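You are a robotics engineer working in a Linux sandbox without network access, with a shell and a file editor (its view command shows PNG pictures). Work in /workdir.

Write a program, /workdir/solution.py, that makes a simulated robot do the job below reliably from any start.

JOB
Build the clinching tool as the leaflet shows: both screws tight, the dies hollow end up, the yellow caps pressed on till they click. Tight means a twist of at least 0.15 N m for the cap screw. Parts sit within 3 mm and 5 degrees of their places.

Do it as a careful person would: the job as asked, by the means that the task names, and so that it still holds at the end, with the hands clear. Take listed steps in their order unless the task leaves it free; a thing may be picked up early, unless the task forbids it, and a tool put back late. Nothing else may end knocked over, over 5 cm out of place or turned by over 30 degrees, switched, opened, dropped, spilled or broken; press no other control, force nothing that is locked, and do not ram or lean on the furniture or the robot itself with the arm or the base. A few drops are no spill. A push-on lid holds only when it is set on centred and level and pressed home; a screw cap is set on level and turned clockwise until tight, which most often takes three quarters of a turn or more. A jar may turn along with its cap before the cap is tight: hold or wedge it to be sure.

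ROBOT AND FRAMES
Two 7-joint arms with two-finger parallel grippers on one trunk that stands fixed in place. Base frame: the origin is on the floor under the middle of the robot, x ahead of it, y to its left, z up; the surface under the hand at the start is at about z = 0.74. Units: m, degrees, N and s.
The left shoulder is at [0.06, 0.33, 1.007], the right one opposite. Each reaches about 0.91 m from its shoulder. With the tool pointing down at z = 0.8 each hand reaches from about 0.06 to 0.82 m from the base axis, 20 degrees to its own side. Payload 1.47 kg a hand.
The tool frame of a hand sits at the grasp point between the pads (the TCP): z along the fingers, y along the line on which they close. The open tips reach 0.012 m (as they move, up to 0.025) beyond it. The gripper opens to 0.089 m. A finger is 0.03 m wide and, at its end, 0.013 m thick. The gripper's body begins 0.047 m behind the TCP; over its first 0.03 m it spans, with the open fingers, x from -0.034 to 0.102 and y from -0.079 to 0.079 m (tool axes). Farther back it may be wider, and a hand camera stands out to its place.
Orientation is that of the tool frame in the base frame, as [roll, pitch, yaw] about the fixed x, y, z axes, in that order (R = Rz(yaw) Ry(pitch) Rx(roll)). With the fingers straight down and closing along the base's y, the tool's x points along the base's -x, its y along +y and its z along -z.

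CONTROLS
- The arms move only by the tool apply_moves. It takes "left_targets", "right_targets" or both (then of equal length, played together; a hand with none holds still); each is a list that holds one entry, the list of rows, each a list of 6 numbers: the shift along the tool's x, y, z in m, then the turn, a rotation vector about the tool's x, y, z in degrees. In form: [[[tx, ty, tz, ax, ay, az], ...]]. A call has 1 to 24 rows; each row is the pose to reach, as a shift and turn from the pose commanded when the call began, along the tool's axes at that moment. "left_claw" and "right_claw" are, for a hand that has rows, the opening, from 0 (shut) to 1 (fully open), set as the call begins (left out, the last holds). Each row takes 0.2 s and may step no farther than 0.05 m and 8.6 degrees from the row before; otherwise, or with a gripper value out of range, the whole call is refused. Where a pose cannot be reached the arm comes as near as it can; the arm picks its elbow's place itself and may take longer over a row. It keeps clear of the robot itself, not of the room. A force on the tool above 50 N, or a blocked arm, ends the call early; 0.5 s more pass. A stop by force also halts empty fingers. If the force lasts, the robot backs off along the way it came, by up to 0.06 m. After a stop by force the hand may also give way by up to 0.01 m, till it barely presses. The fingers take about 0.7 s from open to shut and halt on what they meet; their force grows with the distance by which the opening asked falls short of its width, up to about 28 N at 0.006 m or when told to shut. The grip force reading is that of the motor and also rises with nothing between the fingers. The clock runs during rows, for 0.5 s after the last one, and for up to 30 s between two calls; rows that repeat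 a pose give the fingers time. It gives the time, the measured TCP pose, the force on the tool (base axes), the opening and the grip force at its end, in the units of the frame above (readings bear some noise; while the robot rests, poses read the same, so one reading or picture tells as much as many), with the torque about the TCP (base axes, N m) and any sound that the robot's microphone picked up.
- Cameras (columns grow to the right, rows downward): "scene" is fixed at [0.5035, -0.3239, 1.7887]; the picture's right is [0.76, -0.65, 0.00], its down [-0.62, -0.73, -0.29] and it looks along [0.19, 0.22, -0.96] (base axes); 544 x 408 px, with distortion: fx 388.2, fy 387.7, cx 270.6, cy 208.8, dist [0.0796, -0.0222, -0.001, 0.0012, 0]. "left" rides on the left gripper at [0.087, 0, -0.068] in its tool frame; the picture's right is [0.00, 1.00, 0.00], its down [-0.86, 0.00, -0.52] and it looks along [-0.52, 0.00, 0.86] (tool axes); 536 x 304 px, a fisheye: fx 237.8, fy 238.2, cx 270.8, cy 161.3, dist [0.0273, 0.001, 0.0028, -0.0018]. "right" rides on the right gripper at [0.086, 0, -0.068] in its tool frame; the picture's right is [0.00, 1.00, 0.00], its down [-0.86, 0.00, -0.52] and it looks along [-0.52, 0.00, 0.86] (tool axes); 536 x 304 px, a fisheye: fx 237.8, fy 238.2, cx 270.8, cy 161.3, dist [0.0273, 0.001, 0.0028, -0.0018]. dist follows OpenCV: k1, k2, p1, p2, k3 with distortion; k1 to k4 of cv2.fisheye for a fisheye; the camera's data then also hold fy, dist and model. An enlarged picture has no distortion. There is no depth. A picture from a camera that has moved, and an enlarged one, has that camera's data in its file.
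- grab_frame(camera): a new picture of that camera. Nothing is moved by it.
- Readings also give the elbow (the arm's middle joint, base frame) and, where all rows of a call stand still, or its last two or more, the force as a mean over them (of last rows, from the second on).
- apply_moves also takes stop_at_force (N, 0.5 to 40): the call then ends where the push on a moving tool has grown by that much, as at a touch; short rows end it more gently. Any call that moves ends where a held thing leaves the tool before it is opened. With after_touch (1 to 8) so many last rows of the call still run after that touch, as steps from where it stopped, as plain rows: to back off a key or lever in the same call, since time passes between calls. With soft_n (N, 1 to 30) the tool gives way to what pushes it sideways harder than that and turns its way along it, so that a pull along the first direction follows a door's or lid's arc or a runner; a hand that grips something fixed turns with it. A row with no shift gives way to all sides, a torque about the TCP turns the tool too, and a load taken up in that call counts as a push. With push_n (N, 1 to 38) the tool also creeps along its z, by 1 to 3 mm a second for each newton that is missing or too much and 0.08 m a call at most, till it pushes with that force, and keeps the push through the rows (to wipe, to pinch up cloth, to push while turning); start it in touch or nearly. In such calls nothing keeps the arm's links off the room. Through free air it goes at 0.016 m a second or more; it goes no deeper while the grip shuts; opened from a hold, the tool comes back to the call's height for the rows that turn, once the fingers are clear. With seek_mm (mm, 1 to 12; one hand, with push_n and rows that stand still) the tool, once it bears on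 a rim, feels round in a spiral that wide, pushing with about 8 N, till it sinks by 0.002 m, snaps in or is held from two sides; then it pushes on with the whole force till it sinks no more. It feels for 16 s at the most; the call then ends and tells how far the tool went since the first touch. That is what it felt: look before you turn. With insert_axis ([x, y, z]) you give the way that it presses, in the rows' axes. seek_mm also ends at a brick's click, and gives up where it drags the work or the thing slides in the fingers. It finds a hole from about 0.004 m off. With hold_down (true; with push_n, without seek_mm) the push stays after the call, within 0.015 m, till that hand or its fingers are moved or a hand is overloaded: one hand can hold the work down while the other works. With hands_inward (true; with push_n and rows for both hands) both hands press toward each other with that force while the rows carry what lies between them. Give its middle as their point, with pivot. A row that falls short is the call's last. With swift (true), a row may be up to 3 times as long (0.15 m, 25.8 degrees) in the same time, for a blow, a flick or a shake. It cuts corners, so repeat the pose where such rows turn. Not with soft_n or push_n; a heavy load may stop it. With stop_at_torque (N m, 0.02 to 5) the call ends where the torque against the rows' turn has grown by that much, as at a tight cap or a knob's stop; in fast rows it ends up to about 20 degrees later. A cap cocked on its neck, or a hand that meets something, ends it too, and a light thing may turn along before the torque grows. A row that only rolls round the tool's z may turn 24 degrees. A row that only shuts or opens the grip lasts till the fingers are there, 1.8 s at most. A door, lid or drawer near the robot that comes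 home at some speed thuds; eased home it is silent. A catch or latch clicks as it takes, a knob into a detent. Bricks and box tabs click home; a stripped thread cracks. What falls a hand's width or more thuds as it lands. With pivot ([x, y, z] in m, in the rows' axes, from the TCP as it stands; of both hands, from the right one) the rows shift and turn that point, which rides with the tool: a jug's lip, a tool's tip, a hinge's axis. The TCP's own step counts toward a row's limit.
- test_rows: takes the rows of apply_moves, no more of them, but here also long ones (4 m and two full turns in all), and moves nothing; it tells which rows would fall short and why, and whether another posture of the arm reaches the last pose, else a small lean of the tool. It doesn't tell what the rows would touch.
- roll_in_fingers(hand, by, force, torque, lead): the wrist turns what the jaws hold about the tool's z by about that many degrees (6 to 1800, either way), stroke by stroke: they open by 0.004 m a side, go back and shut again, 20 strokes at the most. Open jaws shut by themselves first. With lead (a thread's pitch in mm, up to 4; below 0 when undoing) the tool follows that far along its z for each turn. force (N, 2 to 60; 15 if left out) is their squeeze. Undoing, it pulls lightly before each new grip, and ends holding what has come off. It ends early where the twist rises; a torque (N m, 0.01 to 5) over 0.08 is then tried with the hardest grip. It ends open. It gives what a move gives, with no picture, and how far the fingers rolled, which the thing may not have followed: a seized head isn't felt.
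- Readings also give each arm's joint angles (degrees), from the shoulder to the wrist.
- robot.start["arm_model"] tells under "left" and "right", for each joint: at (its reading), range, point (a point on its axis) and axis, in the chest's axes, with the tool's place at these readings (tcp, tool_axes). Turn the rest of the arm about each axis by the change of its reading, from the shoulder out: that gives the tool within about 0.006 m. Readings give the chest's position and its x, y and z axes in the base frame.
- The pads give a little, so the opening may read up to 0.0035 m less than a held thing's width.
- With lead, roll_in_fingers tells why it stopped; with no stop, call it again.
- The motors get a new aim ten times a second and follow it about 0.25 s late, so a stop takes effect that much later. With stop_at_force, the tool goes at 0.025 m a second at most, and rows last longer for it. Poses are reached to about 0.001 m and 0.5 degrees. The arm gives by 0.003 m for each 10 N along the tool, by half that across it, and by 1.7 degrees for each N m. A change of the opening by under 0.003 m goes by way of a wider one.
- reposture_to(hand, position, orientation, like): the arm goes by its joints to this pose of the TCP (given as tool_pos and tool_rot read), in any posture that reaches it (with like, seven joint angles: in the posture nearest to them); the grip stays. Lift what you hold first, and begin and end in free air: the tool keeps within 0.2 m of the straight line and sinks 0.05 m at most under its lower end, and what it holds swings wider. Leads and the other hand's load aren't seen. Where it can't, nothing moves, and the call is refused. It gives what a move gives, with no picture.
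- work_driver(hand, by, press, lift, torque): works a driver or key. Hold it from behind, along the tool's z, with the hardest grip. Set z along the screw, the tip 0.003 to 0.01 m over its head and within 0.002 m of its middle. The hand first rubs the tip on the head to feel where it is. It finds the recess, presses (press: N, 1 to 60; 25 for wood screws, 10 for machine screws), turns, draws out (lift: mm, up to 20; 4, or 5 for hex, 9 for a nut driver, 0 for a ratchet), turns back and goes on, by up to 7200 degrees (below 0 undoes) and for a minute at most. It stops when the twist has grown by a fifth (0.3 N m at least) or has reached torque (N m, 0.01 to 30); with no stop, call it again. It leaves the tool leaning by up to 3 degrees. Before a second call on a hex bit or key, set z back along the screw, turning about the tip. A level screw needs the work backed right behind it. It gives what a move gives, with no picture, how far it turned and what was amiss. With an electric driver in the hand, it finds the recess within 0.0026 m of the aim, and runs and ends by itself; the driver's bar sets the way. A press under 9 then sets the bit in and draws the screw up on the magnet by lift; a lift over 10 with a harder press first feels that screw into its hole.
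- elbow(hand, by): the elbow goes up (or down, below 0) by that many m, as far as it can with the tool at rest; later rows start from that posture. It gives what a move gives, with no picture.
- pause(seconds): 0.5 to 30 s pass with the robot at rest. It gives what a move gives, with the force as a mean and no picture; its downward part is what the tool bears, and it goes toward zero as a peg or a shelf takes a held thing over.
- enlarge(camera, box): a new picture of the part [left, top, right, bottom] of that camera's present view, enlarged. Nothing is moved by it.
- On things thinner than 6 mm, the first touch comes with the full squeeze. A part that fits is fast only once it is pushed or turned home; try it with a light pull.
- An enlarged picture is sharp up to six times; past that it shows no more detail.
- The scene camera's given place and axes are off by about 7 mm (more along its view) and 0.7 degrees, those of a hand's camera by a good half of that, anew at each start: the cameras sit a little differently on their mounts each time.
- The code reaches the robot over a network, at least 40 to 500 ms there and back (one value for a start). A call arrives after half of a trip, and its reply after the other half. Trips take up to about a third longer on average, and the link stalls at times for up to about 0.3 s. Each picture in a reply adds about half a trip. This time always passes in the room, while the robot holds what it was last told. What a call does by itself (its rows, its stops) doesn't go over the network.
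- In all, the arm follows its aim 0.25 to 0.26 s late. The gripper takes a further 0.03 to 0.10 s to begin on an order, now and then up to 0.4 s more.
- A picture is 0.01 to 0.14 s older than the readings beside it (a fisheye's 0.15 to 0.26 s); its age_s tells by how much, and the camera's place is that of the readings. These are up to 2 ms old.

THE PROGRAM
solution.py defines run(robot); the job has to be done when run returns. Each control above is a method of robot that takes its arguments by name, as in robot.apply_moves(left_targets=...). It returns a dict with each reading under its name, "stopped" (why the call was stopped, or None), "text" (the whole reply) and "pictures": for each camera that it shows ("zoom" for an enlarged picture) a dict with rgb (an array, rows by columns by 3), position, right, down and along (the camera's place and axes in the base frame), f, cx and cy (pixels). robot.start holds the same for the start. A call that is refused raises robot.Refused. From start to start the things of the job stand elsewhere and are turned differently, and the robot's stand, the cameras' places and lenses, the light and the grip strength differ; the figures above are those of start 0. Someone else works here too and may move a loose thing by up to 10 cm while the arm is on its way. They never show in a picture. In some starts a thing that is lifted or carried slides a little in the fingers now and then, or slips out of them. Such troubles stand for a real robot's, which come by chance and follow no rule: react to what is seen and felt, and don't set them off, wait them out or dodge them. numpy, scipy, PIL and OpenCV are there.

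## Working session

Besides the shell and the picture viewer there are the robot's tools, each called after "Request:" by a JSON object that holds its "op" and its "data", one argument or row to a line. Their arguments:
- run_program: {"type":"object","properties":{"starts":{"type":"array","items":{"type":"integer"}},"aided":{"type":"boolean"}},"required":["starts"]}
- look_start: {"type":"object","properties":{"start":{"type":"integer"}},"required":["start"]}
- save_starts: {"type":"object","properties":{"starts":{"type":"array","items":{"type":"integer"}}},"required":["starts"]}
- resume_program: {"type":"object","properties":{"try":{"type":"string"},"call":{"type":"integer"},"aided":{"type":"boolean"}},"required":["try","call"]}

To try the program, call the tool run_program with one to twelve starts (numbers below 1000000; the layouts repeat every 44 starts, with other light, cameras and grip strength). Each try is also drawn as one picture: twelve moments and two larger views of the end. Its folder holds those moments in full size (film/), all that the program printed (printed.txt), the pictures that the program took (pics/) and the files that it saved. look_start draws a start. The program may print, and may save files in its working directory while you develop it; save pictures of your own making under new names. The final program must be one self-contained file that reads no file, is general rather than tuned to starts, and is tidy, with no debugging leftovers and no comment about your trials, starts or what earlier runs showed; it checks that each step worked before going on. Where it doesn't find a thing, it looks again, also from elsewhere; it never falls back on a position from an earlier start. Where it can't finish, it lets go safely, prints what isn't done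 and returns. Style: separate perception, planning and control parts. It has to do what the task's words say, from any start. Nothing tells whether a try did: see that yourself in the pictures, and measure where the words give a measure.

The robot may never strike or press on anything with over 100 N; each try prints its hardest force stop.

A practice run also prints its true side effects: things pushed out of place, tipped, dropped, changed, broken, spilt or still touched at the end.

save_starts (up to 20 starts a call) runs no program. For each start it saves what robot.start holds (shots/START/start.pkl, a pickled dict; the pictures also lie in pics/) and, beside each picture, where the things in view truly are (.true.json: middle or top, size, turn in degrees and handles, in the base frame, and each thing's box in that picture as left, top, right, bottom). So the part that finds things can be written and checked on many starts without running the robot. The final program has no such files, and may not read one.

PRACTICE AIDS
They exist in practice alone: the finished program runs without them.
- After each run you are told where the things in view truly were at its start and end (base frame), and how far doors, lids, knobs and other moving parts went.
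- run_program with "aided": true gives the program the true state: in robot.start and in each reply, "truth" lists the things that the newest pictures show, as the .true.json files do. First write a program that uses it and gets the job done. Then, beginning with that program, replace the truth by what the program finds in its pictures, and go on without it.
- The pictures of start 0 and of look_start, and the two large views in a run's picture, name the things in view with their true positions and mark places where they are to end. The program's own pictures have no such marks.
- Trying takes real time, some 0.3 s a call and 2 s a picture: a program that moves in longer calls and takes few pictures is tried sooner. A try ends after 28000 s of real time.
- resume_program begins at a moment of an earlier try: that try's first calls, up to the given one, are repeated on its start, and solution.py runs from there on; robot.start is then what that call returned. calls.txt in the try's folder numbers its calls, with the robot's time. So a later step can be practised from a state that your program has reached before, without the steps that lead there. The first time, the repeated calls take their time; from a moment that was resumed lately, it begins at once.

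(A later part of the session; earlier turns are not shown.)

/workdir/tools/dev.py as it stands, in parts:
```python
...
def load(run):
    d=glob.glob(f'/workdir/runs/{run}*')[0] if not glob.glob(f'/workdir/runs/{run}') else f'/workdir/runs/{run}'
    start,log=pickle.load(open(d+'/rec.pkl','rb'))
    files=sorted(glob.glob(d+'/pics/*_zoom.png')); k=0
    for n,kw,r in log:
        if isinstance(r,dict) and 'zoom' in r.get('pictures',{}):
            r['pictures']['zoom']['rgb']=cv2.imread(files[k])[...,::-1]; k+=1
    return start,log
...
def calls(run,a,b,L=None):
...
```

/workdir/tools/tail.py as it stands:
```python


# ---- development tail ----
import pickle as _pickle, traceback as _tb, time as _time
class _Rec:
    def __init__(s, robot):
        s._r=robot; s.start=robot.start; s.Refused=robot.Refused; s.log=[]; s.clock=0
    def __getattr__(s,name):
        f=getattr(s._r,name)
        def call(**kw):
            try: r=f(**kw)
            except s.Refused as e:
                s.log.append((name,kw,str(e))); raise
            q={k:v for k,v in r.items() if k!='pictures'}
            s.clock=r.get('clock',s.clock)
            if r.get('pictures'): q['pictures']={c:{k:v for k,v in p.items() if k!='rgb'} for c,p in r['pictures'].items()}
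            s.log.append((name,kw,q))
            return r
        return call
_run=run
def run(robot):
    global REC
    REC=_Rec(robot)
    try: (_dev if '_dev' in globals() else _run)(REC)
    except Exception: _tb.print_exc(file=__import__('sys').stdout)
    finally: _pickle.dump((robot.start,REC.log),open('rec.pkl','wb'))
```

```bash
cd /workdir; head -30 runs/021_start14/trace.txt | cut -c1-150; echo; grep -n -A22 "slipped" runs/021_start1/trace.txt | cut -c1-150; echo; head -90 runs/021_start9/trace.txt | grep -v "fit_in_hand\|lower\|find_on"| cut -c1-150
```

```text
   8    15 discover leaflet [0.7475 0.0293 0.8728] T0 q0.58 [4.4s]
   8    15 discover base [0.4687 0.0057 0.7555] T0 q0.71 [3.5s]
  78   138 track leaflet True q0.89 d(-9.8 -4.7 -0.0)mm (0.0 0.0 0.5)deg 
  78   138 discover rack [0.5698 0.3105 0.749 ] T0 q0.83 [10.1s]
  78   138 discover hex key [ 0.4386 -0.381   0.8079] T2 q0.82 
  78   138 discover punch plate [ 0.4926 -0.1785  0.761 ] T111 q0.71 [30.1s]
  78   138 discover yellow cap [ 0.3228 -0.3084  0.7498] T0 q0.86 [7.1s]
  78   138 discover cap screw [0.372  0.2475 0.756 ] T0 q0.71 [12.7s]
  78   138 take_stock 18 things [166.9s]
  88   186 discover hex key [ 0.4398 -0.3813  0.8081] T2 q0.71 
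  89   186 can_follow NO 
  99   206 discover punch plate [ 0.4928 -0.1786  0.761 ] T111 q0.71 [11.0s]
 100   206 can_follow NO 
 110   236 discover yellow cap [ 0.3233 -0.3089  0.7497] T0 q0.89 
 121   258 discover cap screw [0.3723 0.2473 0.756 ] T0 q0.74 [3.3s]
 121   258 plan_move die block L c1.5 seat w40 b12 lean0/0 spin29/-51 
 128   280 track die block True q0.91 d(-0.5 -0.4 -0.0)mm (-0.0 -0.0 0.0)deg 
 134   296 TROUBLE the die block has slipped out of the fingers
 134   296 recover done 
 145   312 can_follow NO 
 148   318 find_on_seat die block q0.41 d(0.0 -0.1 -16.9)mm (0.0 -0.0 -0.0)deg 
 148   318 discover die block [0.5983 0.0556 0.749 ] T0 q0.91 [7.3s]
 148   318 plan_move die block INF 
 148   318 TROUBLE no hand can get at the die block
 148   318 recover done 
 159   346 find_on_seat die block none 
 159   346 discover die block [0.5982 0.0553 0.749 ] T0 q0.93 [4.4s]
 159   346 plan_move die block INF 
 159   346 TROUBLE no hand can get at the die block
 159   346 recover done 

46: 343   744 TROUBLE the die has slipped out of the fingers
47- 343   744 recover done 
48- 356   767 find_on_seat die none 
49- 356   767 discover die [0.682  0.3187 0.748 ] T90 q0.76 
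50- 367   790 find_on_seat die none 
51- 367   790 discover die [0.6818 0.3188 0.748 ] T90 q0.78 
52- 373   801 can_follow NO 
53- 374   801 can_follow NO 
54- 378   811 plan_move die INF [5.5s]
55- 378   811 plan_move pillar L c3.4 stage[ 0.41 -0.14] T0 w16 b32 lean0/0 spin7/-7 [7.8s]
56- 382   829 track pillar True q0.79 d(0.1 0.0 0.0)mm (0.0 0.0 0.0)deg 
57- 390   848 fit_in_hand q0.72 d(-3.1 0.0 3.8)mm (0.0 -2.4 -0.0)deg 
58- 392   850 fit_in_hand q0.70 d(-0.3 0.0 0.0)mm (-0.1 -0.3 -0.0)deg 
59- 402   866 track pillar True q0.80 d(1.0 -2.2 0.0)mm (-0.0 -0.0 -0.0)deg 
60- 402   866 plan_move die INF [7.4s]
61- 402   866 TROUBLE no hand can get at the die
62- 402   866 recover done 
63- 412   890 discover pillar [ 0.4114 -0.143   0.792 ] T0 q0.82 
64- 423   911 find_on_seat die none 
65- 423   911 discover die [0.6818 0.3188 0.748 ] T90 q0.79 
66- 429   923 can_follow NO 
67- 430   923 can_follow NO 
68- 434   932 plan_move die INF [7.2s]

   8    15 discover leaflet [ 0.8261 -0.052   0.8728] T0 q0.56 [5.2s]
   8    15 discover base [0.4675 0.0022 0.7555] T0 q0.60 [4.3s]
  78   139 track leaflet True q0.84 d(2.6 -2.5 -0.0)mm (0.0 -0.0 0.1)deg 
  78   139 discover rack [0.5695 0.3101 0.749 ] T0 q0.84 [11.4s]
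  78   139 discover yellow cap [ 0.3831 -0.2607  0.7497] T0 q0.87 [7.1s]
  78   139 discover die [ 0.4363 -0.4039  0.748 ] T90 q0.69 [5.6s]
  78   139 take_stock 18 things [167.6s]
  89   189 discover yellow cap [ 0.3827 -0.2603  0.7497] T0 q0.90 [3.4s]
  90   189 can_follow NO 
  99   208 discover die [ 0.4371 -0.356   0.748 ] T90 q0.72 
 106   223 plan_move die block L c4.2 seat w40 b6 lean10/10 spin19/-57 
 112   238 track die block True q0.87 d(-0.0 0.7 -0.0)mm (0.0 -0.0 0.1)deg 
 135   277 plan_move cap screw L c3.9 seat w13 b6 lean4/10 spin29/14 
 140   286 track cap screw False q0.00 d(0.0 0.0 0.0)mm (0.0 0.0 0.0)deg 
 140   286 TROUBLE the cap screw is not where it was
 140   286 recover done 
 155   311 discover cap screw [0.5292 0.2399 0.7457] T83 q0.49 [26.2s]
 157   340 can_follow NO 
 166   356 discover cap screw [0.53   0.2401 0.7457] T83 q0.55 [9.7s]
 166   356 plan_move cap screw L c17.0 stage[0.47 0.52] T83 w13 b6 lean7/7 spin-23/-25 [3.6s]
 171   377 track cap screw True q0.43 d(1.0 -0.1 -0.1)mm (0.0 0.0 1.1)deg 
 188   407 track cap screw True q0.47 d(-0.0 -0.1 0.0)mm (0.0 -0.0 -0.8)deg 
 188   407 plan_move cap screw L c2.1 seat w13 b7 lean0/0 spin2/12 
 192   415 track cap screw True q0.75 d(0.6 0.1 0.0)mm (-0.0 0.0 -0.0)deg 
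 209   445 plan_move cap screw L c11.3 seat w13 b3 lean53/30 spin-63/56 [5.2s]
 214   458 track cap screw True q0.58 d(-0.2 0.1 -0.0)mm (0.0 0.0 0.4)deg 
 267   561 run_down calls 38 
 269   564 can_follow NO 
 269   564 run_down calls 2 
 269   564 plan_key hex key R c-1.7 seat w18 b30 lean1/1 spin-81/-81 [7.8s]
 276   587 track hex key True q0.74 d(0.1 -1.3 0.1)mm (-0.9 -0.2 0.2)deg 
 292   626 stroke True calls 12 peak 0.35 
 304   657 stroke False calls 12 peak 0.06 
 318   695 stroke False calls 14 peak 0.06 
 332   733 stroke False calls 14 peak 0.06 
 342   768 stroke False calls 10 peak 0.04 
 352   802 stroke False calls 10 peak 0.05 
 366   841 stroke False calls 14 peak 0.03 
 384   886 stroke True calls 18 peak 0.35 
 396   910 track hex key True q0.51 d(-0.3 1.6 -3.0)mm (-0.0 -0.0 -0.3)deg 
 396   910 plan_move die INF 
 396   910 plan_move punch plate R c5.7 stage[ 0.58 -0.5 ] T36 w22 b23 lean6/6 spin-87/17 [15.0s]
 400   930 track punch plate True q0.98 d(-0.0 0.1 -0.0)mm (-0.0 0.0 0.1)deg 
 416   958 track punch plate True q0.96 d(4.5 0.2 0.0)mm (-0.0 0.0 -0.1)deg 
 416   958 plan_move die INF 
 416   958 plan_move yellow cap R c3.9 stage[0.33 0.  ] T0 w26 b13 lean0/0 spin-26/9 [5.7s]
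 420   970 track yellow cap True q0.95 d(0.1 -0.2 0.0)mm (0.0 -0.0 0.0)deg 
 435   995 track yellow cap True q0.95 d(-0.3 -0.1 0.0)mm (0.0 -0.0 -0.0)deg 
 435   995 plan_move die INF 
 435   995 TROUBLE no hand can get at the die
 435   995 recover done 
 447  1017 discover yellow cap [ 0.3298 -0.      0.7498] T0 q0.94 
 448  1017 can_follow NO 
 449  1017 can_follow NO 
 459  1036 discover die [ 0.4382 -0.4048  0.749 ] T83 q0.77 
 467  1052 plan_move die L c5.4 seat w16 b3 lean10/10 spin23/-46 
 473  1066 track die True q0.83 d(0.4 0.3 -0.0)mm (-0.0 0.0 0.0)deg 
 489  1095 plan_move die INF 
```

```bash
cd /workdir; grep -n "does not go in" runs/021_start0/trace.txt | head -3; awk '$1>=555 && $1<=760' runs/021_start0/trace.txt | cut -c1-140 | tail -n +8 | head -48; cat > tmp/q.py <<'E'
exec(open('/workdir/tools/dev.py').read())
L=load('021_start9'); calls('',264,269,L); print(L[1][268][2]['text'][:700]); print(L[1][267][2].get('text','')[:1000])
L=load('021_start0'); print(L[1][259][2]['text'][:700])
E
python3 tmp/q.py
```

```text
105: 591  1183 TROUBLE the hex key does not go in
 586  1160 lower short 49.7 calls 3 F[ 0.1  0.7 -0.2]  
 587  1177 feel d(0.6 2.8 -0.3)mm (-0.4 0.8 -0.4)deg 
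 590  1181 lower short 49.6 calls 3 F[0.4 0.2 1.1]  
 591  1183 TROUBLE the hex key does not go in
 594  1187 fit_in_hand q0.71 d(0.7 -0.0 0.3)mm (0.0 0.4 -0.1)deg 
 599  1194 lower short 49.3 calls 3 F[ 0.8 -0.5  0.1]  
 602  1198 fit_in_hand q0.74 d(0.9 0.0 0.9)mm (0.0 0.5 0.0)deg 
 610  1208 lower short 48.9 calls 3 F[-1.  -0.1  0.5]  
 611  1226 feel d(-0.9 2.0 -0.1)mm (0.2 -0.0 -0.7)deg 
 614  1229 lower short 48.7 calls 3 F[ 0.3 -0.6  1.2]  
 617  1234 fit_in_hand q0.71 d(0.5 0.0 0.6)mm (0.0 0.3 0.0)deg 
 621  1239 lower short 48.2 calls 3 F[-0.1 -0.1 -0.1]  
 622  1256 feel d(-1.0 3.1 0.0)mm (-0.5 0.3 -0.5)deg 
 625  1260 lower short 48.4 calls 3 F[-0.2  0.3  0.5]  
 630  1268 recover done 
 639  1281 discover hex key [ 0.6891 -0.3684  0.8108] T177 q0.76 [6.4s]
 639  1281 plan_move hex key INF 
 639  1281 plan_move yellow cap R c5.1 stage[ 0.61 -0.36] T0 w26 b13 lean0/0 spin4/33 [6.2s]
 643  1299 track yellow cap True q0.93 d(0.8 -0.2 -0.0)mm (0.0 0.0 0.0)deg 
 651  1312 fit_in_hand q0.88 d(-0.2 -0.0 -0.9)mm (0.1 -0.7 -0.0)deg 
 658  1321 track yellow cap True q0.89 d(-0.6 -0.4 0.0)mm (-0.0 0.0 -0.0)deg 
 658  1321 plan_move hex key INF 
 658  1321 plan_move yellow cap R c4.6 stage[ 0.61 -0.36] T0 w26 b11 lean10/10 spin36/36 [5.9s]
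 662  1332 track yellow cap True q0.93 d(0.3 0.0 -0.0)mm (0.0 -0.0 0.0)deg 
 669  1344 fit_in_hand q0.82 d(-0.1 0.1 -0.4)mm (-0.0 -0.6 -0.0)deg 
 676  1353 track yellow cap True q0.90 d(-0.4 0.2 0.0)mm (-0.0 -0.0 -0.0)deg 
 676  1353 plan_move hex key INF 
 676  1353 plan_move yellow cap R c4.1 stage[ 0.61 -0.36] T0 w26 b13 lean0/0 spin33/33 [5.9s]
 680  1363 track yellow cap True q0.93 d(0.5 -0.4 -0.0)mm (0.0 0.0 0.0)deg 
 687  1376 fit_in_hand q0.80 d(-0.1 0.2 0.0)mm (-0.0 -0.7 0.0)deg 
 694  1385 track yellow cap True q0.92 d(0.3 0.2 0.0)mm (0.0 0.0 0.0)deg 
 694  1385 plan_move hex key INF 
 694  1385 plan_move yellow cap R c4.1 stage[ 0.61 -0.36] T0 w26 b13 lean0/0 spin33/33 [5.5s]
 698  1394 track yellow cap True q0.91 d(-0.1 -0.4 -0.0)mm (-0.0 -0.0 -0.0)deg 
 708  1410 fit_in_hand q0.86 d(-0.2 0.0 -0.2)mm (0.0 -0.9 0.0)deg 
 715  1419 track yellow cap True q0.90 d(0.1 -0.3 0.0)mm (-0.0 -0.0 -0.0)deg 
 715  1419 plan_move hex key INF 
 715  1419 plan_move yellow cap R c4.1 stage[ 0.61 -0.36] T0 w26 b13 lean0/0 spin34/33 [6.4s]
 719  1430 track yellow cap True q0.92 d(-0.1 0.3 -0.0)mm (0.0 0.0 0.0)deg 
 728  1444 fit_in_hand q0.87 d(-0.1 0.0 -0.2)mm (-0.1 -0.5 -0.0)deg 
 737  1455 track yellow cap True q0.92 d(0.1 -0.3 0.0)mm (0.0 -0.0 0.0)deg 
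 737  1455 plan_move hex key INF 
 737  1455 plan_move yellow cap R c4.1 stage[ 0.61 -0.36] T0 w26 b13 lean0/0 spin33/33 [5.4s]
 741  1465 track yellow cap True q0.93 d(-0.1 0.3 -0.0)mm (-0.0 0.0 -0.0)deg 
 748  1477 fit_in_hand q0.90 d(-0.2 0.0 -0.3)mm (-0.1 -1.1 0.0)deg 
 758  1489 track yellow cap True q0.89 d(-0.2 0.1 0.0)mm (-0.0 -0.0 -0.0)deg 
 758  1489 TROUBLE no good grip on the hex key was found
 758  1489 recover done 
264 558 l app 3 0.4706 -0.0398 0.8113 F-0.4 -0.2 -0.5 Tz0.02 g21.0/0 claw=0.24  
265 560 l app 3 0.4706 -0.0398 0.8113 F0.1 0.6 0.0 Tz-0.02 g21.0/0 claw=0.24  
266 561 l app 5 0.4703 -0.0403 0.8514 F-1.3 -0.7 -0.9 Tz0.02 g21.0/0   
267 enlarge {}
268 564 l elb 0 0.4705 -0.0403 0.8515 F0.7 0.2 1.0 Tz-0.01 g21.0/0 by=0.2  
269 test_rows {'left hand would fall short': 'row 18, 19, 20, 21, 22, 23, 24 (row 18: joint 7 at its end (1 is at the shoulder'}
left hand would fall short: row 18, 19, 20, 21, 22, 23, 24 (row 18: joint 7 at its end (1 is at the shoulder); short by 0.0 m and 77.0 degrees; another posture of the arm reaches the last pose)
clock: 563.5
left_tool_pos: [0.4705, -0.0403, 0.8515]
left_tool_rot: [180.0, 0.1, -161.4]
left_wrist_force: [0.7, 0.2, 1.0]
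left_ft_torque: [0.0, -0.01, -0.01]
left_finger_gap: 0.021
left_grasp_force: 0.0
left_joint angles: [13.9, 26.6, 31.7, 106.0, -17.4, 52.2, -107.7]
left_elbow: [0.2198, 0.2616, 1.2493]
left hand out of reach, approached as far as the arm can: row 1
right_tool_pos: [0.3802, -0.5501, 1.1]
right_tool_rot: [180.0, -5.1, -33.8]
right_wrist_force: [0.2, 0.1, 0.2]
right_ft_torque: [0.0, 0.03, 0.04]
right_finger_gap: 0.0887
right_grasp_force: 0.0
right_joint angles: [-32.8, -21.4, -1.4, 117.6, -0.5, 78.7, -0.2]
right_elbow: [0.0136, -0.3011, 1.3004]
chest position: [0.0001, -0.0001, 1.0072]
chest axes: [[1.0, 0.0, 0.0], [0.0, 1.0, 0.0], [0.0, 0.0, 1.0]]
right hand would fall short: row 18, 19, 20, 21, 22, 23, 24 (row 18: joint 7 at its end (1 is at the shoulder); short by 0.001 m and 92.0 degrees; another posture of the arm reaches the last pose)
```

```bash
cd /workdir; wc -l src/*.py; cat tools/build.sh; cat src/a_*.py src/b_*.py
```

```text
   267 src/a_geometry.py
   170 src/b_models.py
   565 src/c_perception.py
   106 src/d_bench.py
   329 src/e_planning.py
   192 src/f_arm.py
   140 src/g_eyes.py
   158 src/h_hands.py
    72 src/i_screws.py
   209 src/j_job.py
  2208 total
#!/bin/sh
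# build.sh [extra dev file]
cat /workdir/src/*.py /workdir/tools/tail.py $1 > /workdir/solution.py
python3 -m py_compile /workdir/solution.py && echo built
"""Builds the clinching tool with two arms and their hand cameras.

The file has five parts: geometry, models of the things, perception, planning and control.
Lengths are in metres and angles in degrees. A pose is a 4 x 4 matrix in the base frame, and
most functions also take stacks of poses.
"""
import re
from dataclasses import dataclass, field
from functools import cached_property, lru_cache, partial

import cv2
import numpy as np
from scipy.linalg import block_diag
from scipy.spatial.transform import Rotation

# ======================================================================================
# Geometry
# ======================================================================================

UP = np.array([0.0, 0.0, 1.0])


def rotation(vectors):
    """Rotation matrices of rotation vectors given in degrees."""
    vectors = np.array(vectors, float)
    matrices = Rotation.from_rotvec(vectors.reshape(-1, 3), degrees=True).as_matrix()
    return matrices.reshape(vectors.shape[:-1] + (3, 3))


def rotation_vector(matrices):
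    vectors = Rotation.from_matrix(matrices.reshape(-1, 3, 3)).as_rotvec(degrees=True)
    return vectors.reshape(matrices.shape[:-1])


def frame(position=(0, 0, 0), axes=np.eye(3)):
    position, axes = np.asarray(position, float), np.asarray(axes, float)
    pose = np.zeros(np.broadcast_shapes(position.shape[:-1], axes.shape[:-2]) + (4, 4))
    pose[..., :3, :3], pose[..., :3, 3], pose[..., 3, 3] = axes, position, 1
    return pose


def turn(axis, degrees):
    """Poses that only turn about 'x', 'y' or 'z'."""
    return frame(axes=rotation(np.multiply.outer(degrees, np.eye(3)["xyz".index(axis)])))


def origin(pose):
    return pose[..., :3, 3]


def axes(pose):
    return pose[..., :3, :3]


def z_axis(pose):
    return pose[..., :3, 2]


def inverse(pose):
    back = axes(pose).swapaxes(-1, -2)
    return frame(-(back @ origin(pose)[..., None])[..., 0], back)


def mapped(pose, points):
    """Points given in a pose's own axes, in the frame that the pose is given in."""
    points = np.asarray(points, float)
    if points.ndim == 1:
        return axes(pose) @ points + origin(pose)
    return points @ axes(pose).swapaxes(-1, -2) + origin(pose)[..., None, :]


def shifted(pose, shift):
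    return frame(origin(pose) + shift, axes(pose))


def twisted(pose, twist, about):
    """A pose shifted by twist[:3] and turned by twist[3:] about a point."""
    spin = rotation(twist[..., 3:])
    return frame(about + twist[..., :3] + spin @ (origin(pose) - about), spin @ axes(pose))


def unit(vectors):
    return vectors / (np.linalg.norm(vectors, axis=-1, keepdims=True) + 1e-12)


def angle(a, b):
    return np.degrees(np.arccos(np.clip(np.sum(unit(a) * unit(b), -1), -1, 1)))


def tilt(pose):
    return angle(z_axis(pose), UP)


def swing(a, b):
    """Rotation vectors of the shortest turns that take direction a to direction b."""
    return unit(np.cross(a, b)) * angle(a, b)[..., None]


def heading(vectors):
    return np.degrees(np.arctan2(vectors[..., 1], vectors[..., 0]))


def wrapped(degrees):
    return (degrees + 180) % 360 - 180


def ticks(length, spacing, least=1):
    """Evenly spread fractions of a length, about a spacing apart."""
    count = max(least, round(length / spacing))
    return (np.arange(count) + 0.5) / count


def circle(radius, spacing):
    """Unit vectors round the z axis."""
    phase = 2 * np.pi * ticks(2 * np.pi * radius, spacing, 14)
    return np.stack([np.cos(phase), np.sin(phase), 0 * phase], 1)


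def rows_of(*columns):
    """Samples as one array of (sample, quantity, xyz)."""
    return np.stack(np.broadcast_arrays(*columns), 1)


class Box:
    """A solid between two corners, optionally moved as a whole."""

    def __init__(self, low, high, pose=frame()):
        self.half = np.abs(np.subtract(high, low)) / 2
        self.pose = pose @ frame(np.add(low, high) / 2)
        self.back = inverse(self.pose)
        signs = np.array([[x, y, z] for x in (-1, 1) for y in (-1, 1) for z in (-1, 1)])
        self.hull = mapped(self.pose, signs * self.half)

    def _placed(self, samples):
        samples = np.concatenate(samples) @ axes(self.pose).T
        samples[:, 0] += origin(self.pose)
        return samples

    def creases(self, spacing):
        """Samples of the edges: place, direction and the normals of the two faces."""
        samples = []
        for i in range(3):
            along, first, second = np.roll(np.eye(3), -i, 0)
            run = np.outer(2 * ticks(2 * self.half[i], spacing) - 1, along)
            samples += [rows_of((run + a + b) * self.half, along, a, b)
                        for a in (first, -first) for b in (second, -second)]
        return self._placed(samples)

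    def skin(self, spacing):
        """Samples of the faces: place and normal."""
        samples = []
        for i in range(3):
            normal, first, second = np.roll(np.eye(3), -i, 0)
            u, v = np.meshgrid(*(2 * ticks(2 * self.half @ side, spacing) - 1 for side in (first, second)))
            sheet = np.outer(u, first) + np.outer(v, second)
            samples += [rows_of((sheet + n) * self.half, n) for n in (normal, -normal)]
        return self._placed(samples)

    def depth(self, points):
        return np.min(self.half - abs(mapped(self.back, points)), -1)

    def crossing(self, points, eye, shrink):
        """Where the lines from the points to the eye enter and leave the solid."""
        points = mapped(self.back, points)
        rays = mapped(self.back, eye) - points + 1e-12
        ends = (np.array([[[-1]], [[1]]]) * (self.half - shrink) - points) / rays
        return ends.min(0).max(1), ends.max(0).min(1)


class Cylinder:
    """A solid round a line that is parallel to z."""

    BEVEL = 0.00015

    def __init__(self, radius, bottom, top, x=0.0):
        self.radius, self.bottom, self.top = radius, bottom, top
        self.foot = np.array([x, 0.0, 0.0])
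        self.hull = np.concatenate([self._ring(z, circle(radius, 0.006)) for z in (bottom, top)])

    def _ring(self, z, outward):
        return self.foot + z * UP + self.radius * outward

    def _heights(self, spacing):
        return self.bottom + (self.top - self.bottom) * ticks(self.top - self.bottom, spacing)

    def creases(self, spacing):
        out = circle(self.radius, spacing)
        return np.concatenate([rows_of(self._ring(z, out) - self.BEVEL * (out + face), np.cross(UP, out), out, face)
                               for z, face in ((self.bottom, -UP), (self.top, UP))])

    def flanks(self, spacing):
        """Points of the axis, each with a signed radius: the side on which its outline lies."""
        return [[*(self.foot + z * UP), side * self.radius] for z in self._heights(spacing) for side in (-1, 1)]

    def skin(self, spacing):
        out = circle(self.radius, spacing)
        wall = [rows_of(self._ring(z, out), out) for z in self._heights(spacing)]
        ends = [rows_of(self._ring(z, 0.8 * out), face) for z, face in ((self.bottom, -UP), (self.top, UP))]
        return np.concatenate(wall + ends)

    def depth(self, points):
        aside = np.linalg.norm((points - self.foot)[:, :2], axis=1)
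        return np.minimum.reduce([self.radius - aside, points[:, 2] - self.bottom, self.top - points[:, 2]])

    def crossing(self, points, eye, shrink):
        rays = eye - points + 1e-12
        flat, off = rays[:, :2], (points - self.foot)[:, :2]
        a, b = np.sum(flat * flat, 1), np.sum(flat * off, 1)
        root = np.sqrt(np.maximum(b * b - a * (np.sum(off * off, 1) - (self.radius - shrink) ** 2), 0))
        ends = (np.array([[self.bottom + shrink], [self.top - shrink]]) - points[:, 2]) / rays[:, 2]
        return np.maximum((-b - root) / a, ends.min(0)), np.minimum((-b + root) / a, ends.max(0))


class Shape:
    """Solids, and the rims of holes in them: (radius, x, z, +1 if it opens upward or -1)."""

    def __init__(self, solids, rims=()):
        self.solids, self.rims = solids, rims
        self.hull = np.concatenate([solid.hull for solid in solids])
        self.centre = (self.hull.min(0) + self.hull.max(0)) / 2
        self.radius = np.linalg.norm(self.hull - self.centre, axis=1).max()
        self.spacing = spacing = max(self.radius / 20, 0.0015)
        creases = [solid.creases(spacing) for solid in solids]
        for radius, x, z, facing in rims:
            out = circle(radius, spacing)
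            creases.append(rows_of([x, 0, z] + radius * out, np.cross(UP, out), facing * UP, facing * UP))
        self.creases = np.concatenate(creases)
        flanks = [row for solid in solids if isinstance(solid, Cylinder) for row in solid.flanks(spacing)]
        self.flanks = np.reshape(flanks, (-1, 4))
        self._coarse = max(self.radius / 18, 0.003)

    @cached_property
    def skin(self):
        return np.concatenate([solid.skin(self._coarse) for solid in self.solids])

    @cached_property
    def cloud(self):
        """Points all over the surface, for keeping clear of it."""
        return np.concatenate([self.skin[:, 0]] + [s.creases(self._coarse)[:, 0] for s in self.solids])

    def outline(self, eyes, every=1):
        """The edges as seen from each eye: places, directions and whether they face it."""
        creases, flanks = self.creases[::every], self.flanks[::every]
        facing = [eyes @ creases[:, k].T > np.sum(creases[:, k] * creases[:, 0], 1) for k in (2, 3)]
        toward = (eyes[:, None] - flanks[:, :3]) * [1, 1, 0]
        reach = np.linalg.norm(toward, axis=-1, keepdims=True) + 1e-9
        sine = np.minimum(np.abs(flanks[:, 3:]) / reach, 1)
        aside = toward[..., [1, 0, 2]] * [-1, 1, 0] * np.sqrt(1 - sine ** 2) * np.sign(flanks[:, 3:])
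        sides = flanks[:, :3] + (toward * sine + aside) * np.abs(flanks[:, 3:]) / reach
        points = np.concatenate([np.broadcast_to(creases[:, 0], (len(eyes), len(creases), 3)), sides], 1)
        directions = np.concatenate([creases[:, 1], np.tile(UP, (len(flanks), 1))])
        return points, directions, np.concatenate([facing[0] | facing[1], sine[..., 0] < 0.7], 1)

    def encloses(self, points, depth):
        within = np.max([solid.depth(points) for solid in self.solids], 0) > depth
        for radius, x, _, _ in self.rims:
            within &= np.hypot(points[:, 0] - x, points[:, 1]) > radius + 3 * depth
        return within

    def hides(self, points, eye):
        hidden = np.zeros(len(points), bool)
        for solid in self.solids:
            enter, leave = solid.crossing(points, eye, 0.0002)
            hidden |= (leave > np.maximum(enter, 0) + 1e-9) & (enter < 1)
        return hidden


# ======================================================================================
# Models of the things
# ======================================================================================

TABLE, GREY, BEIGE, YELLOW, BLUE, RED = range(6)
TABLE_HEIGHT = 0.74


def slab(length, width, bottom, top, x=0.0, y=0.0):
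    return Box((x - length / 2, y - width / 2, bottom), (x + length / 2, y + width / 2, top))


def bores(radius, xs, *faces):
    return [(radius, x, z, facing) for x in xs for z, facing in faces]


def both(x):
    return -x, x


@dataclass(eq=False)
class Hold:
    """A stretch along the z of any of the frames, on which pads that close along its y can bear."""
    width: float
    bottom: float
    top: float
    frames: np.ndarray = field(default_factory=lambda: frame()[None])
    flat: bool = False


@dataclass(eq=False)
class Kind:
    """A sort of thing. Its own z points up as it sits in the finished tool."""
    name: str
    shape: Shape
    colours: tuple
    period: int = 180           # the turn about its own z that leaves it the same; 0 if it is round
    count: int = 1
    deck: Box = None            # the solid on whose top other things may come to lie
    rolls: tuple = (0,)         # the turns about its own x at which it can rest
    stages: tuple = ()          # and those at which it may be set down for a new grip
    holds: tuple = ()           # none if it is fixed to the bench
    weight: float = 0.0
    balance: float = 0.0        # the height of its centre of gravity


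@dataclass(eq=False)
class Thing:
    kind: Kind
    pose: np.ndarray
    fitted: bool = False        # it is in its place in the tool
    doubtful: bool = False      # it wants a closer look

    @property
    def centre(self):
        return mapped(self.pose, self.kind.shape.centre)

    @property
    def hull(self):
        return mapped(self.pose, self.kind.shape.hull)

    @property
    def loose(self):
        return bool(self.kind.holds) and not self.fitted


BASE_TOP, BLOCK_TOP = 0.025, 0.043
SCREW_X, DIE_X, PILLAR_X = 0.040, 0.014, 0.084
THREAD_PITCH, THREAD_DEPTH, SCREW_LENGTH, SOCKET_DEPTH = 0.00125, 0.0057, 0.032, 0.0037

BASE_SLAB, BLOCK_SLAB, PLATE_SLAB = slab(0.23, 0.11, 0.003, BASE_TOP), slab(0.108, 0.04, 0, 0.018), slab(0.208, 0.044, 0, 0.016)
RACK_SLAB, REST_FOOT, HOLDER_FOOT = slab(0.24, 0.05, 0.003, 0.018), slab(0.149, 0.069, 0, 0.0037), slab(0.0635, 0.0353, 0, 0.003)

BASE = Kind("base", Shape(
    [slab(0.28, 0.12, 0, 0.003), BASE_SLAB] + [slab(0.08, 0.008, BASE_TOP, 0.031, y=y) for y in both(0.0244)],
    bores(0.0081, both(PILLAR_X), (BASE_TOP, 1)) + bores(0.004, both(SCREW_X), (BASE_TOP, 1))),
    (GREY,), deck=BASE_SLAB)
LEAFLET = Kind("leaflet", Shape(
    [slab(0.42, 0.19, 0, 0.003),
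     Box((-0.21, 0, 0), (0.21, 0.003, 0.305), frame((0, -0.0965, 0.0015)) @ turn("x", -30))]),
    (BEIGE, GREY), period=360)
RACK = Kind("rack", Shape([slab(0.272, 0.046, 0, 0.003), RACK_SLAB]), (BEIGE,), deck=RACK_SLAB)
REST = Kind("rest", Shape([REST_FOOT] + [slab(0.0155, 0.0655, 0.0037, 0.0256, x) for x in both(0.056)]),
            (BEIGE,), deck=REST_FOOT)
HOLDER = Kind("key holder", Shape([HOLDER_FOOT, slab(0.0318, 0.0318, 0.003, 0.0495)], bores(0.0042, [0], (0.0495, 1))),
              (BEIGE,), deck=HOLDER_FOOT)

KEY = Kind("hex key", Shape([Cylinder(0.0032, 0, 0.1175), slab(0.082, 0.017, 0.1175, 0.1325)]), (RED,),
           rolls=(0, 87), holds=(Hold(0.018, 0.118, 0.133, flat=True), Hold(0.006, 0.05, 0.1, turn("z", [90]))),
           weight=1.0, balance=0.1)
BLOCK = Kind("die block", Shape(
    [BLOCK_SLAB], bores(0.0044, both(SCREW_X), (0, -1), (0.018, 1)) + bores(0.0083, both(DIE_X), (0, -1), (0.018, 1))),
    (GREY,), deck=BLOCK_SLAB, rolls=(0, 90), stages=(0, 45), weight=4.9, balance=0.009,
    holds=(Hold(0.04, 0, 0.018, flat=True), Hold(0.018, -0.02, 0.02, frame(0.009 * UP) @ turn("x", [90, -90]), flat=True)))
SCREW = Kind("cap screw", Shape([Cylinder(0.0038, 0, 0.024), Cylinder(0.0065, 0.024, 0.032)], bores(0.0036, [0], (0.032, 1))),
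             (GREY,), 0, 2, rolls=(0, 35, 83, 180), stages=(0, 83), holds=(Hold(0.013, 0.024, 0.032),),
             weight=0.15, balance=0.02)
DIE = Kind("die", Shape([Cylinder(0.008, 0, 0.03)], bores(0.0045, [0], (0.03, 1))),
           (YELLOW, BEIGE), 0, 2, rolls=(0, 90, 180), stages=(0, 90), holds=(Hold(0.016, 0, 0.03),),
           weight=0.5, balance=0.015)
PILLAR = Kind("pillar", Shape([Cylinder(0.008, 0, 0.02), Cylinder(0.016, 0.02, 0.025), Cylinder(0.008, 0.025, 0.0965),
                               Cylinder(0.005, 0.103, 0.104)]),
              (GREY,), 0, 2, rolls=(0, 96), stages=(0, 96), holds=(Hold(0.016, 0.026, 0.096),),
              weight=2.0, balance=0.045)
SPRING = Kind("spring", Shape([Cylinder(0.0155, 0, 0.044)], bores(0.0086, [0], (0, -1), (0.044, 1))),
              (BLUE,), 0, 2, rolls=(0, 90), stages=(0, 90), holds=(Hold(0.031, 0, 0.044),),
              weight=0.5, balance=0.022)
PLATE = Kind("punch plate", Shape(
    [PLATE_SLAB, Cylinder(0.011, 0.016, 0.046)]
    + [Cylinder(0.0053, -0.006, 0, x) for x in both(DIE_X)] + [Cylinder(0.0025, -0.014, -0.006, x) for x in both(DIE_X)],
    bores(0.0085, both(PILLAR_X), (0, -1), (0.016, 1))),
    (GREY,), deck=PLATE_SLAB, rolls=(0, 36, 90, 111, 180), stages=(36, 150), weight=4.6, balance=0.011,
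    holds=(Hold(0.044, 0, 0.016, flat=True), Hold(0.022, 0.016, 0.046, turn("z", np.arange(0, 180, 30)))))
CAP = Kind("yellow cap", Shape([Cylinder(0.013, 0, 0.0195)], bores(0.008, [0], (0, -1))),
           (YELLOW,), 0, 2, rolls=(0, 90, 180), stages=(0, 90), holds=(Hold(0.026, 0, 0.0195),),
           weight=0.1, balance=0.011)

# Large and plainly coloured things come first, so that they explain their pixels away.
KINDS = RACK, REST, HOLDER, KEY, PLATE, BLOCK, SPRING, PILLAR, CAP, DIE, SCREW


@dataclass(eq=False)
class Step:
    """One picture of the leaflet: where a kind goes, in the axes of the base."""
    kind: Kind
    xs: tuple
    height: float               # of the part's own origin when it has been put in
    entry: float                # how far above that it first meets what guides it
    push: float                 # the force that takes it home
    slack: float = 0.0          # it may be let go this far short, and drops the rest
    clicks: bool = False


STEPS = (
    Step(BLOCK, (0,), BASE_TOP, 0.006, 6),
    Step(SCREW, both(SCREW_X), BLOCK_TOP - 0.024 + THREAD_DEPTH, 0.0183, 5, slack=0.013),
    Step(DIE, both(DIE_X), BASE_TOP, 0.018, 12),
    Step(PILLAR, both(PILLAR_X), BASE_TOP - 0.02, 0.02, 12),
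    Step(SPRING, both(PILLAR_X), 0.03, 0.079, 5, slack=0.02),
    Step(PLATE, (0,), 0.074, 0.035, 6),
    Step(CAP, both(PILLAR_X), 0.094, 0.015, 14, clicks=True))
KEY_RETURN = Step(KEY, (0,), 0.003, 0.0465, 4, slack=0.01)      # in the axes of its holder


# The gripper, in the tool's axes.
FULL_GAP, PAD_WIDTH, PAD_LENGTH = 0.0889, 0.03, 0.04
CAMERA_PLACE = np.array([0.0865, 0.0, -0.0678])


def fingertip(gap):
    """How far the tips reach beyond the TCP at an opening."""
    return np.sqrt(0.055 ** 2 - (gap / 2 - 0.0089) ** 2) - 0.03


@lru_cache(maxsize=None)
def gripper(gap):
    half, tip = gap / 2, fingertip(gap)
    fingers = [Box((-0.015, s * half, tip - PAD_LENGTH), (0.015, s * (half + 0.013), tip)) for s in both(1)]
    knuckles = [Box((-0.016, s * half, -0.047), (0.016, s * (half + 0.033), tip - PAD_LENGTH)) for s in both(1)]
    body = [slab(0.072, 0.11, -0.16, -0.047), slab(0.016, 0.162, -0.09, -0.045), slab(0.09, 0.09, -0.3, -0.16),
            slab(0.057, 0.04, -0.122, -0.08, x=-0.0285)]
    camera = [slab(0.085, 0.036, -0.13, -0.06, x=0.0725)]
    return fingers + knuckles + body + camera


@lru_cache(maxsize=None)
def gripper_in_view(gap):
    return Kind("gripper", Shape(gripper(gap)[:6]), (GREY,))
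```

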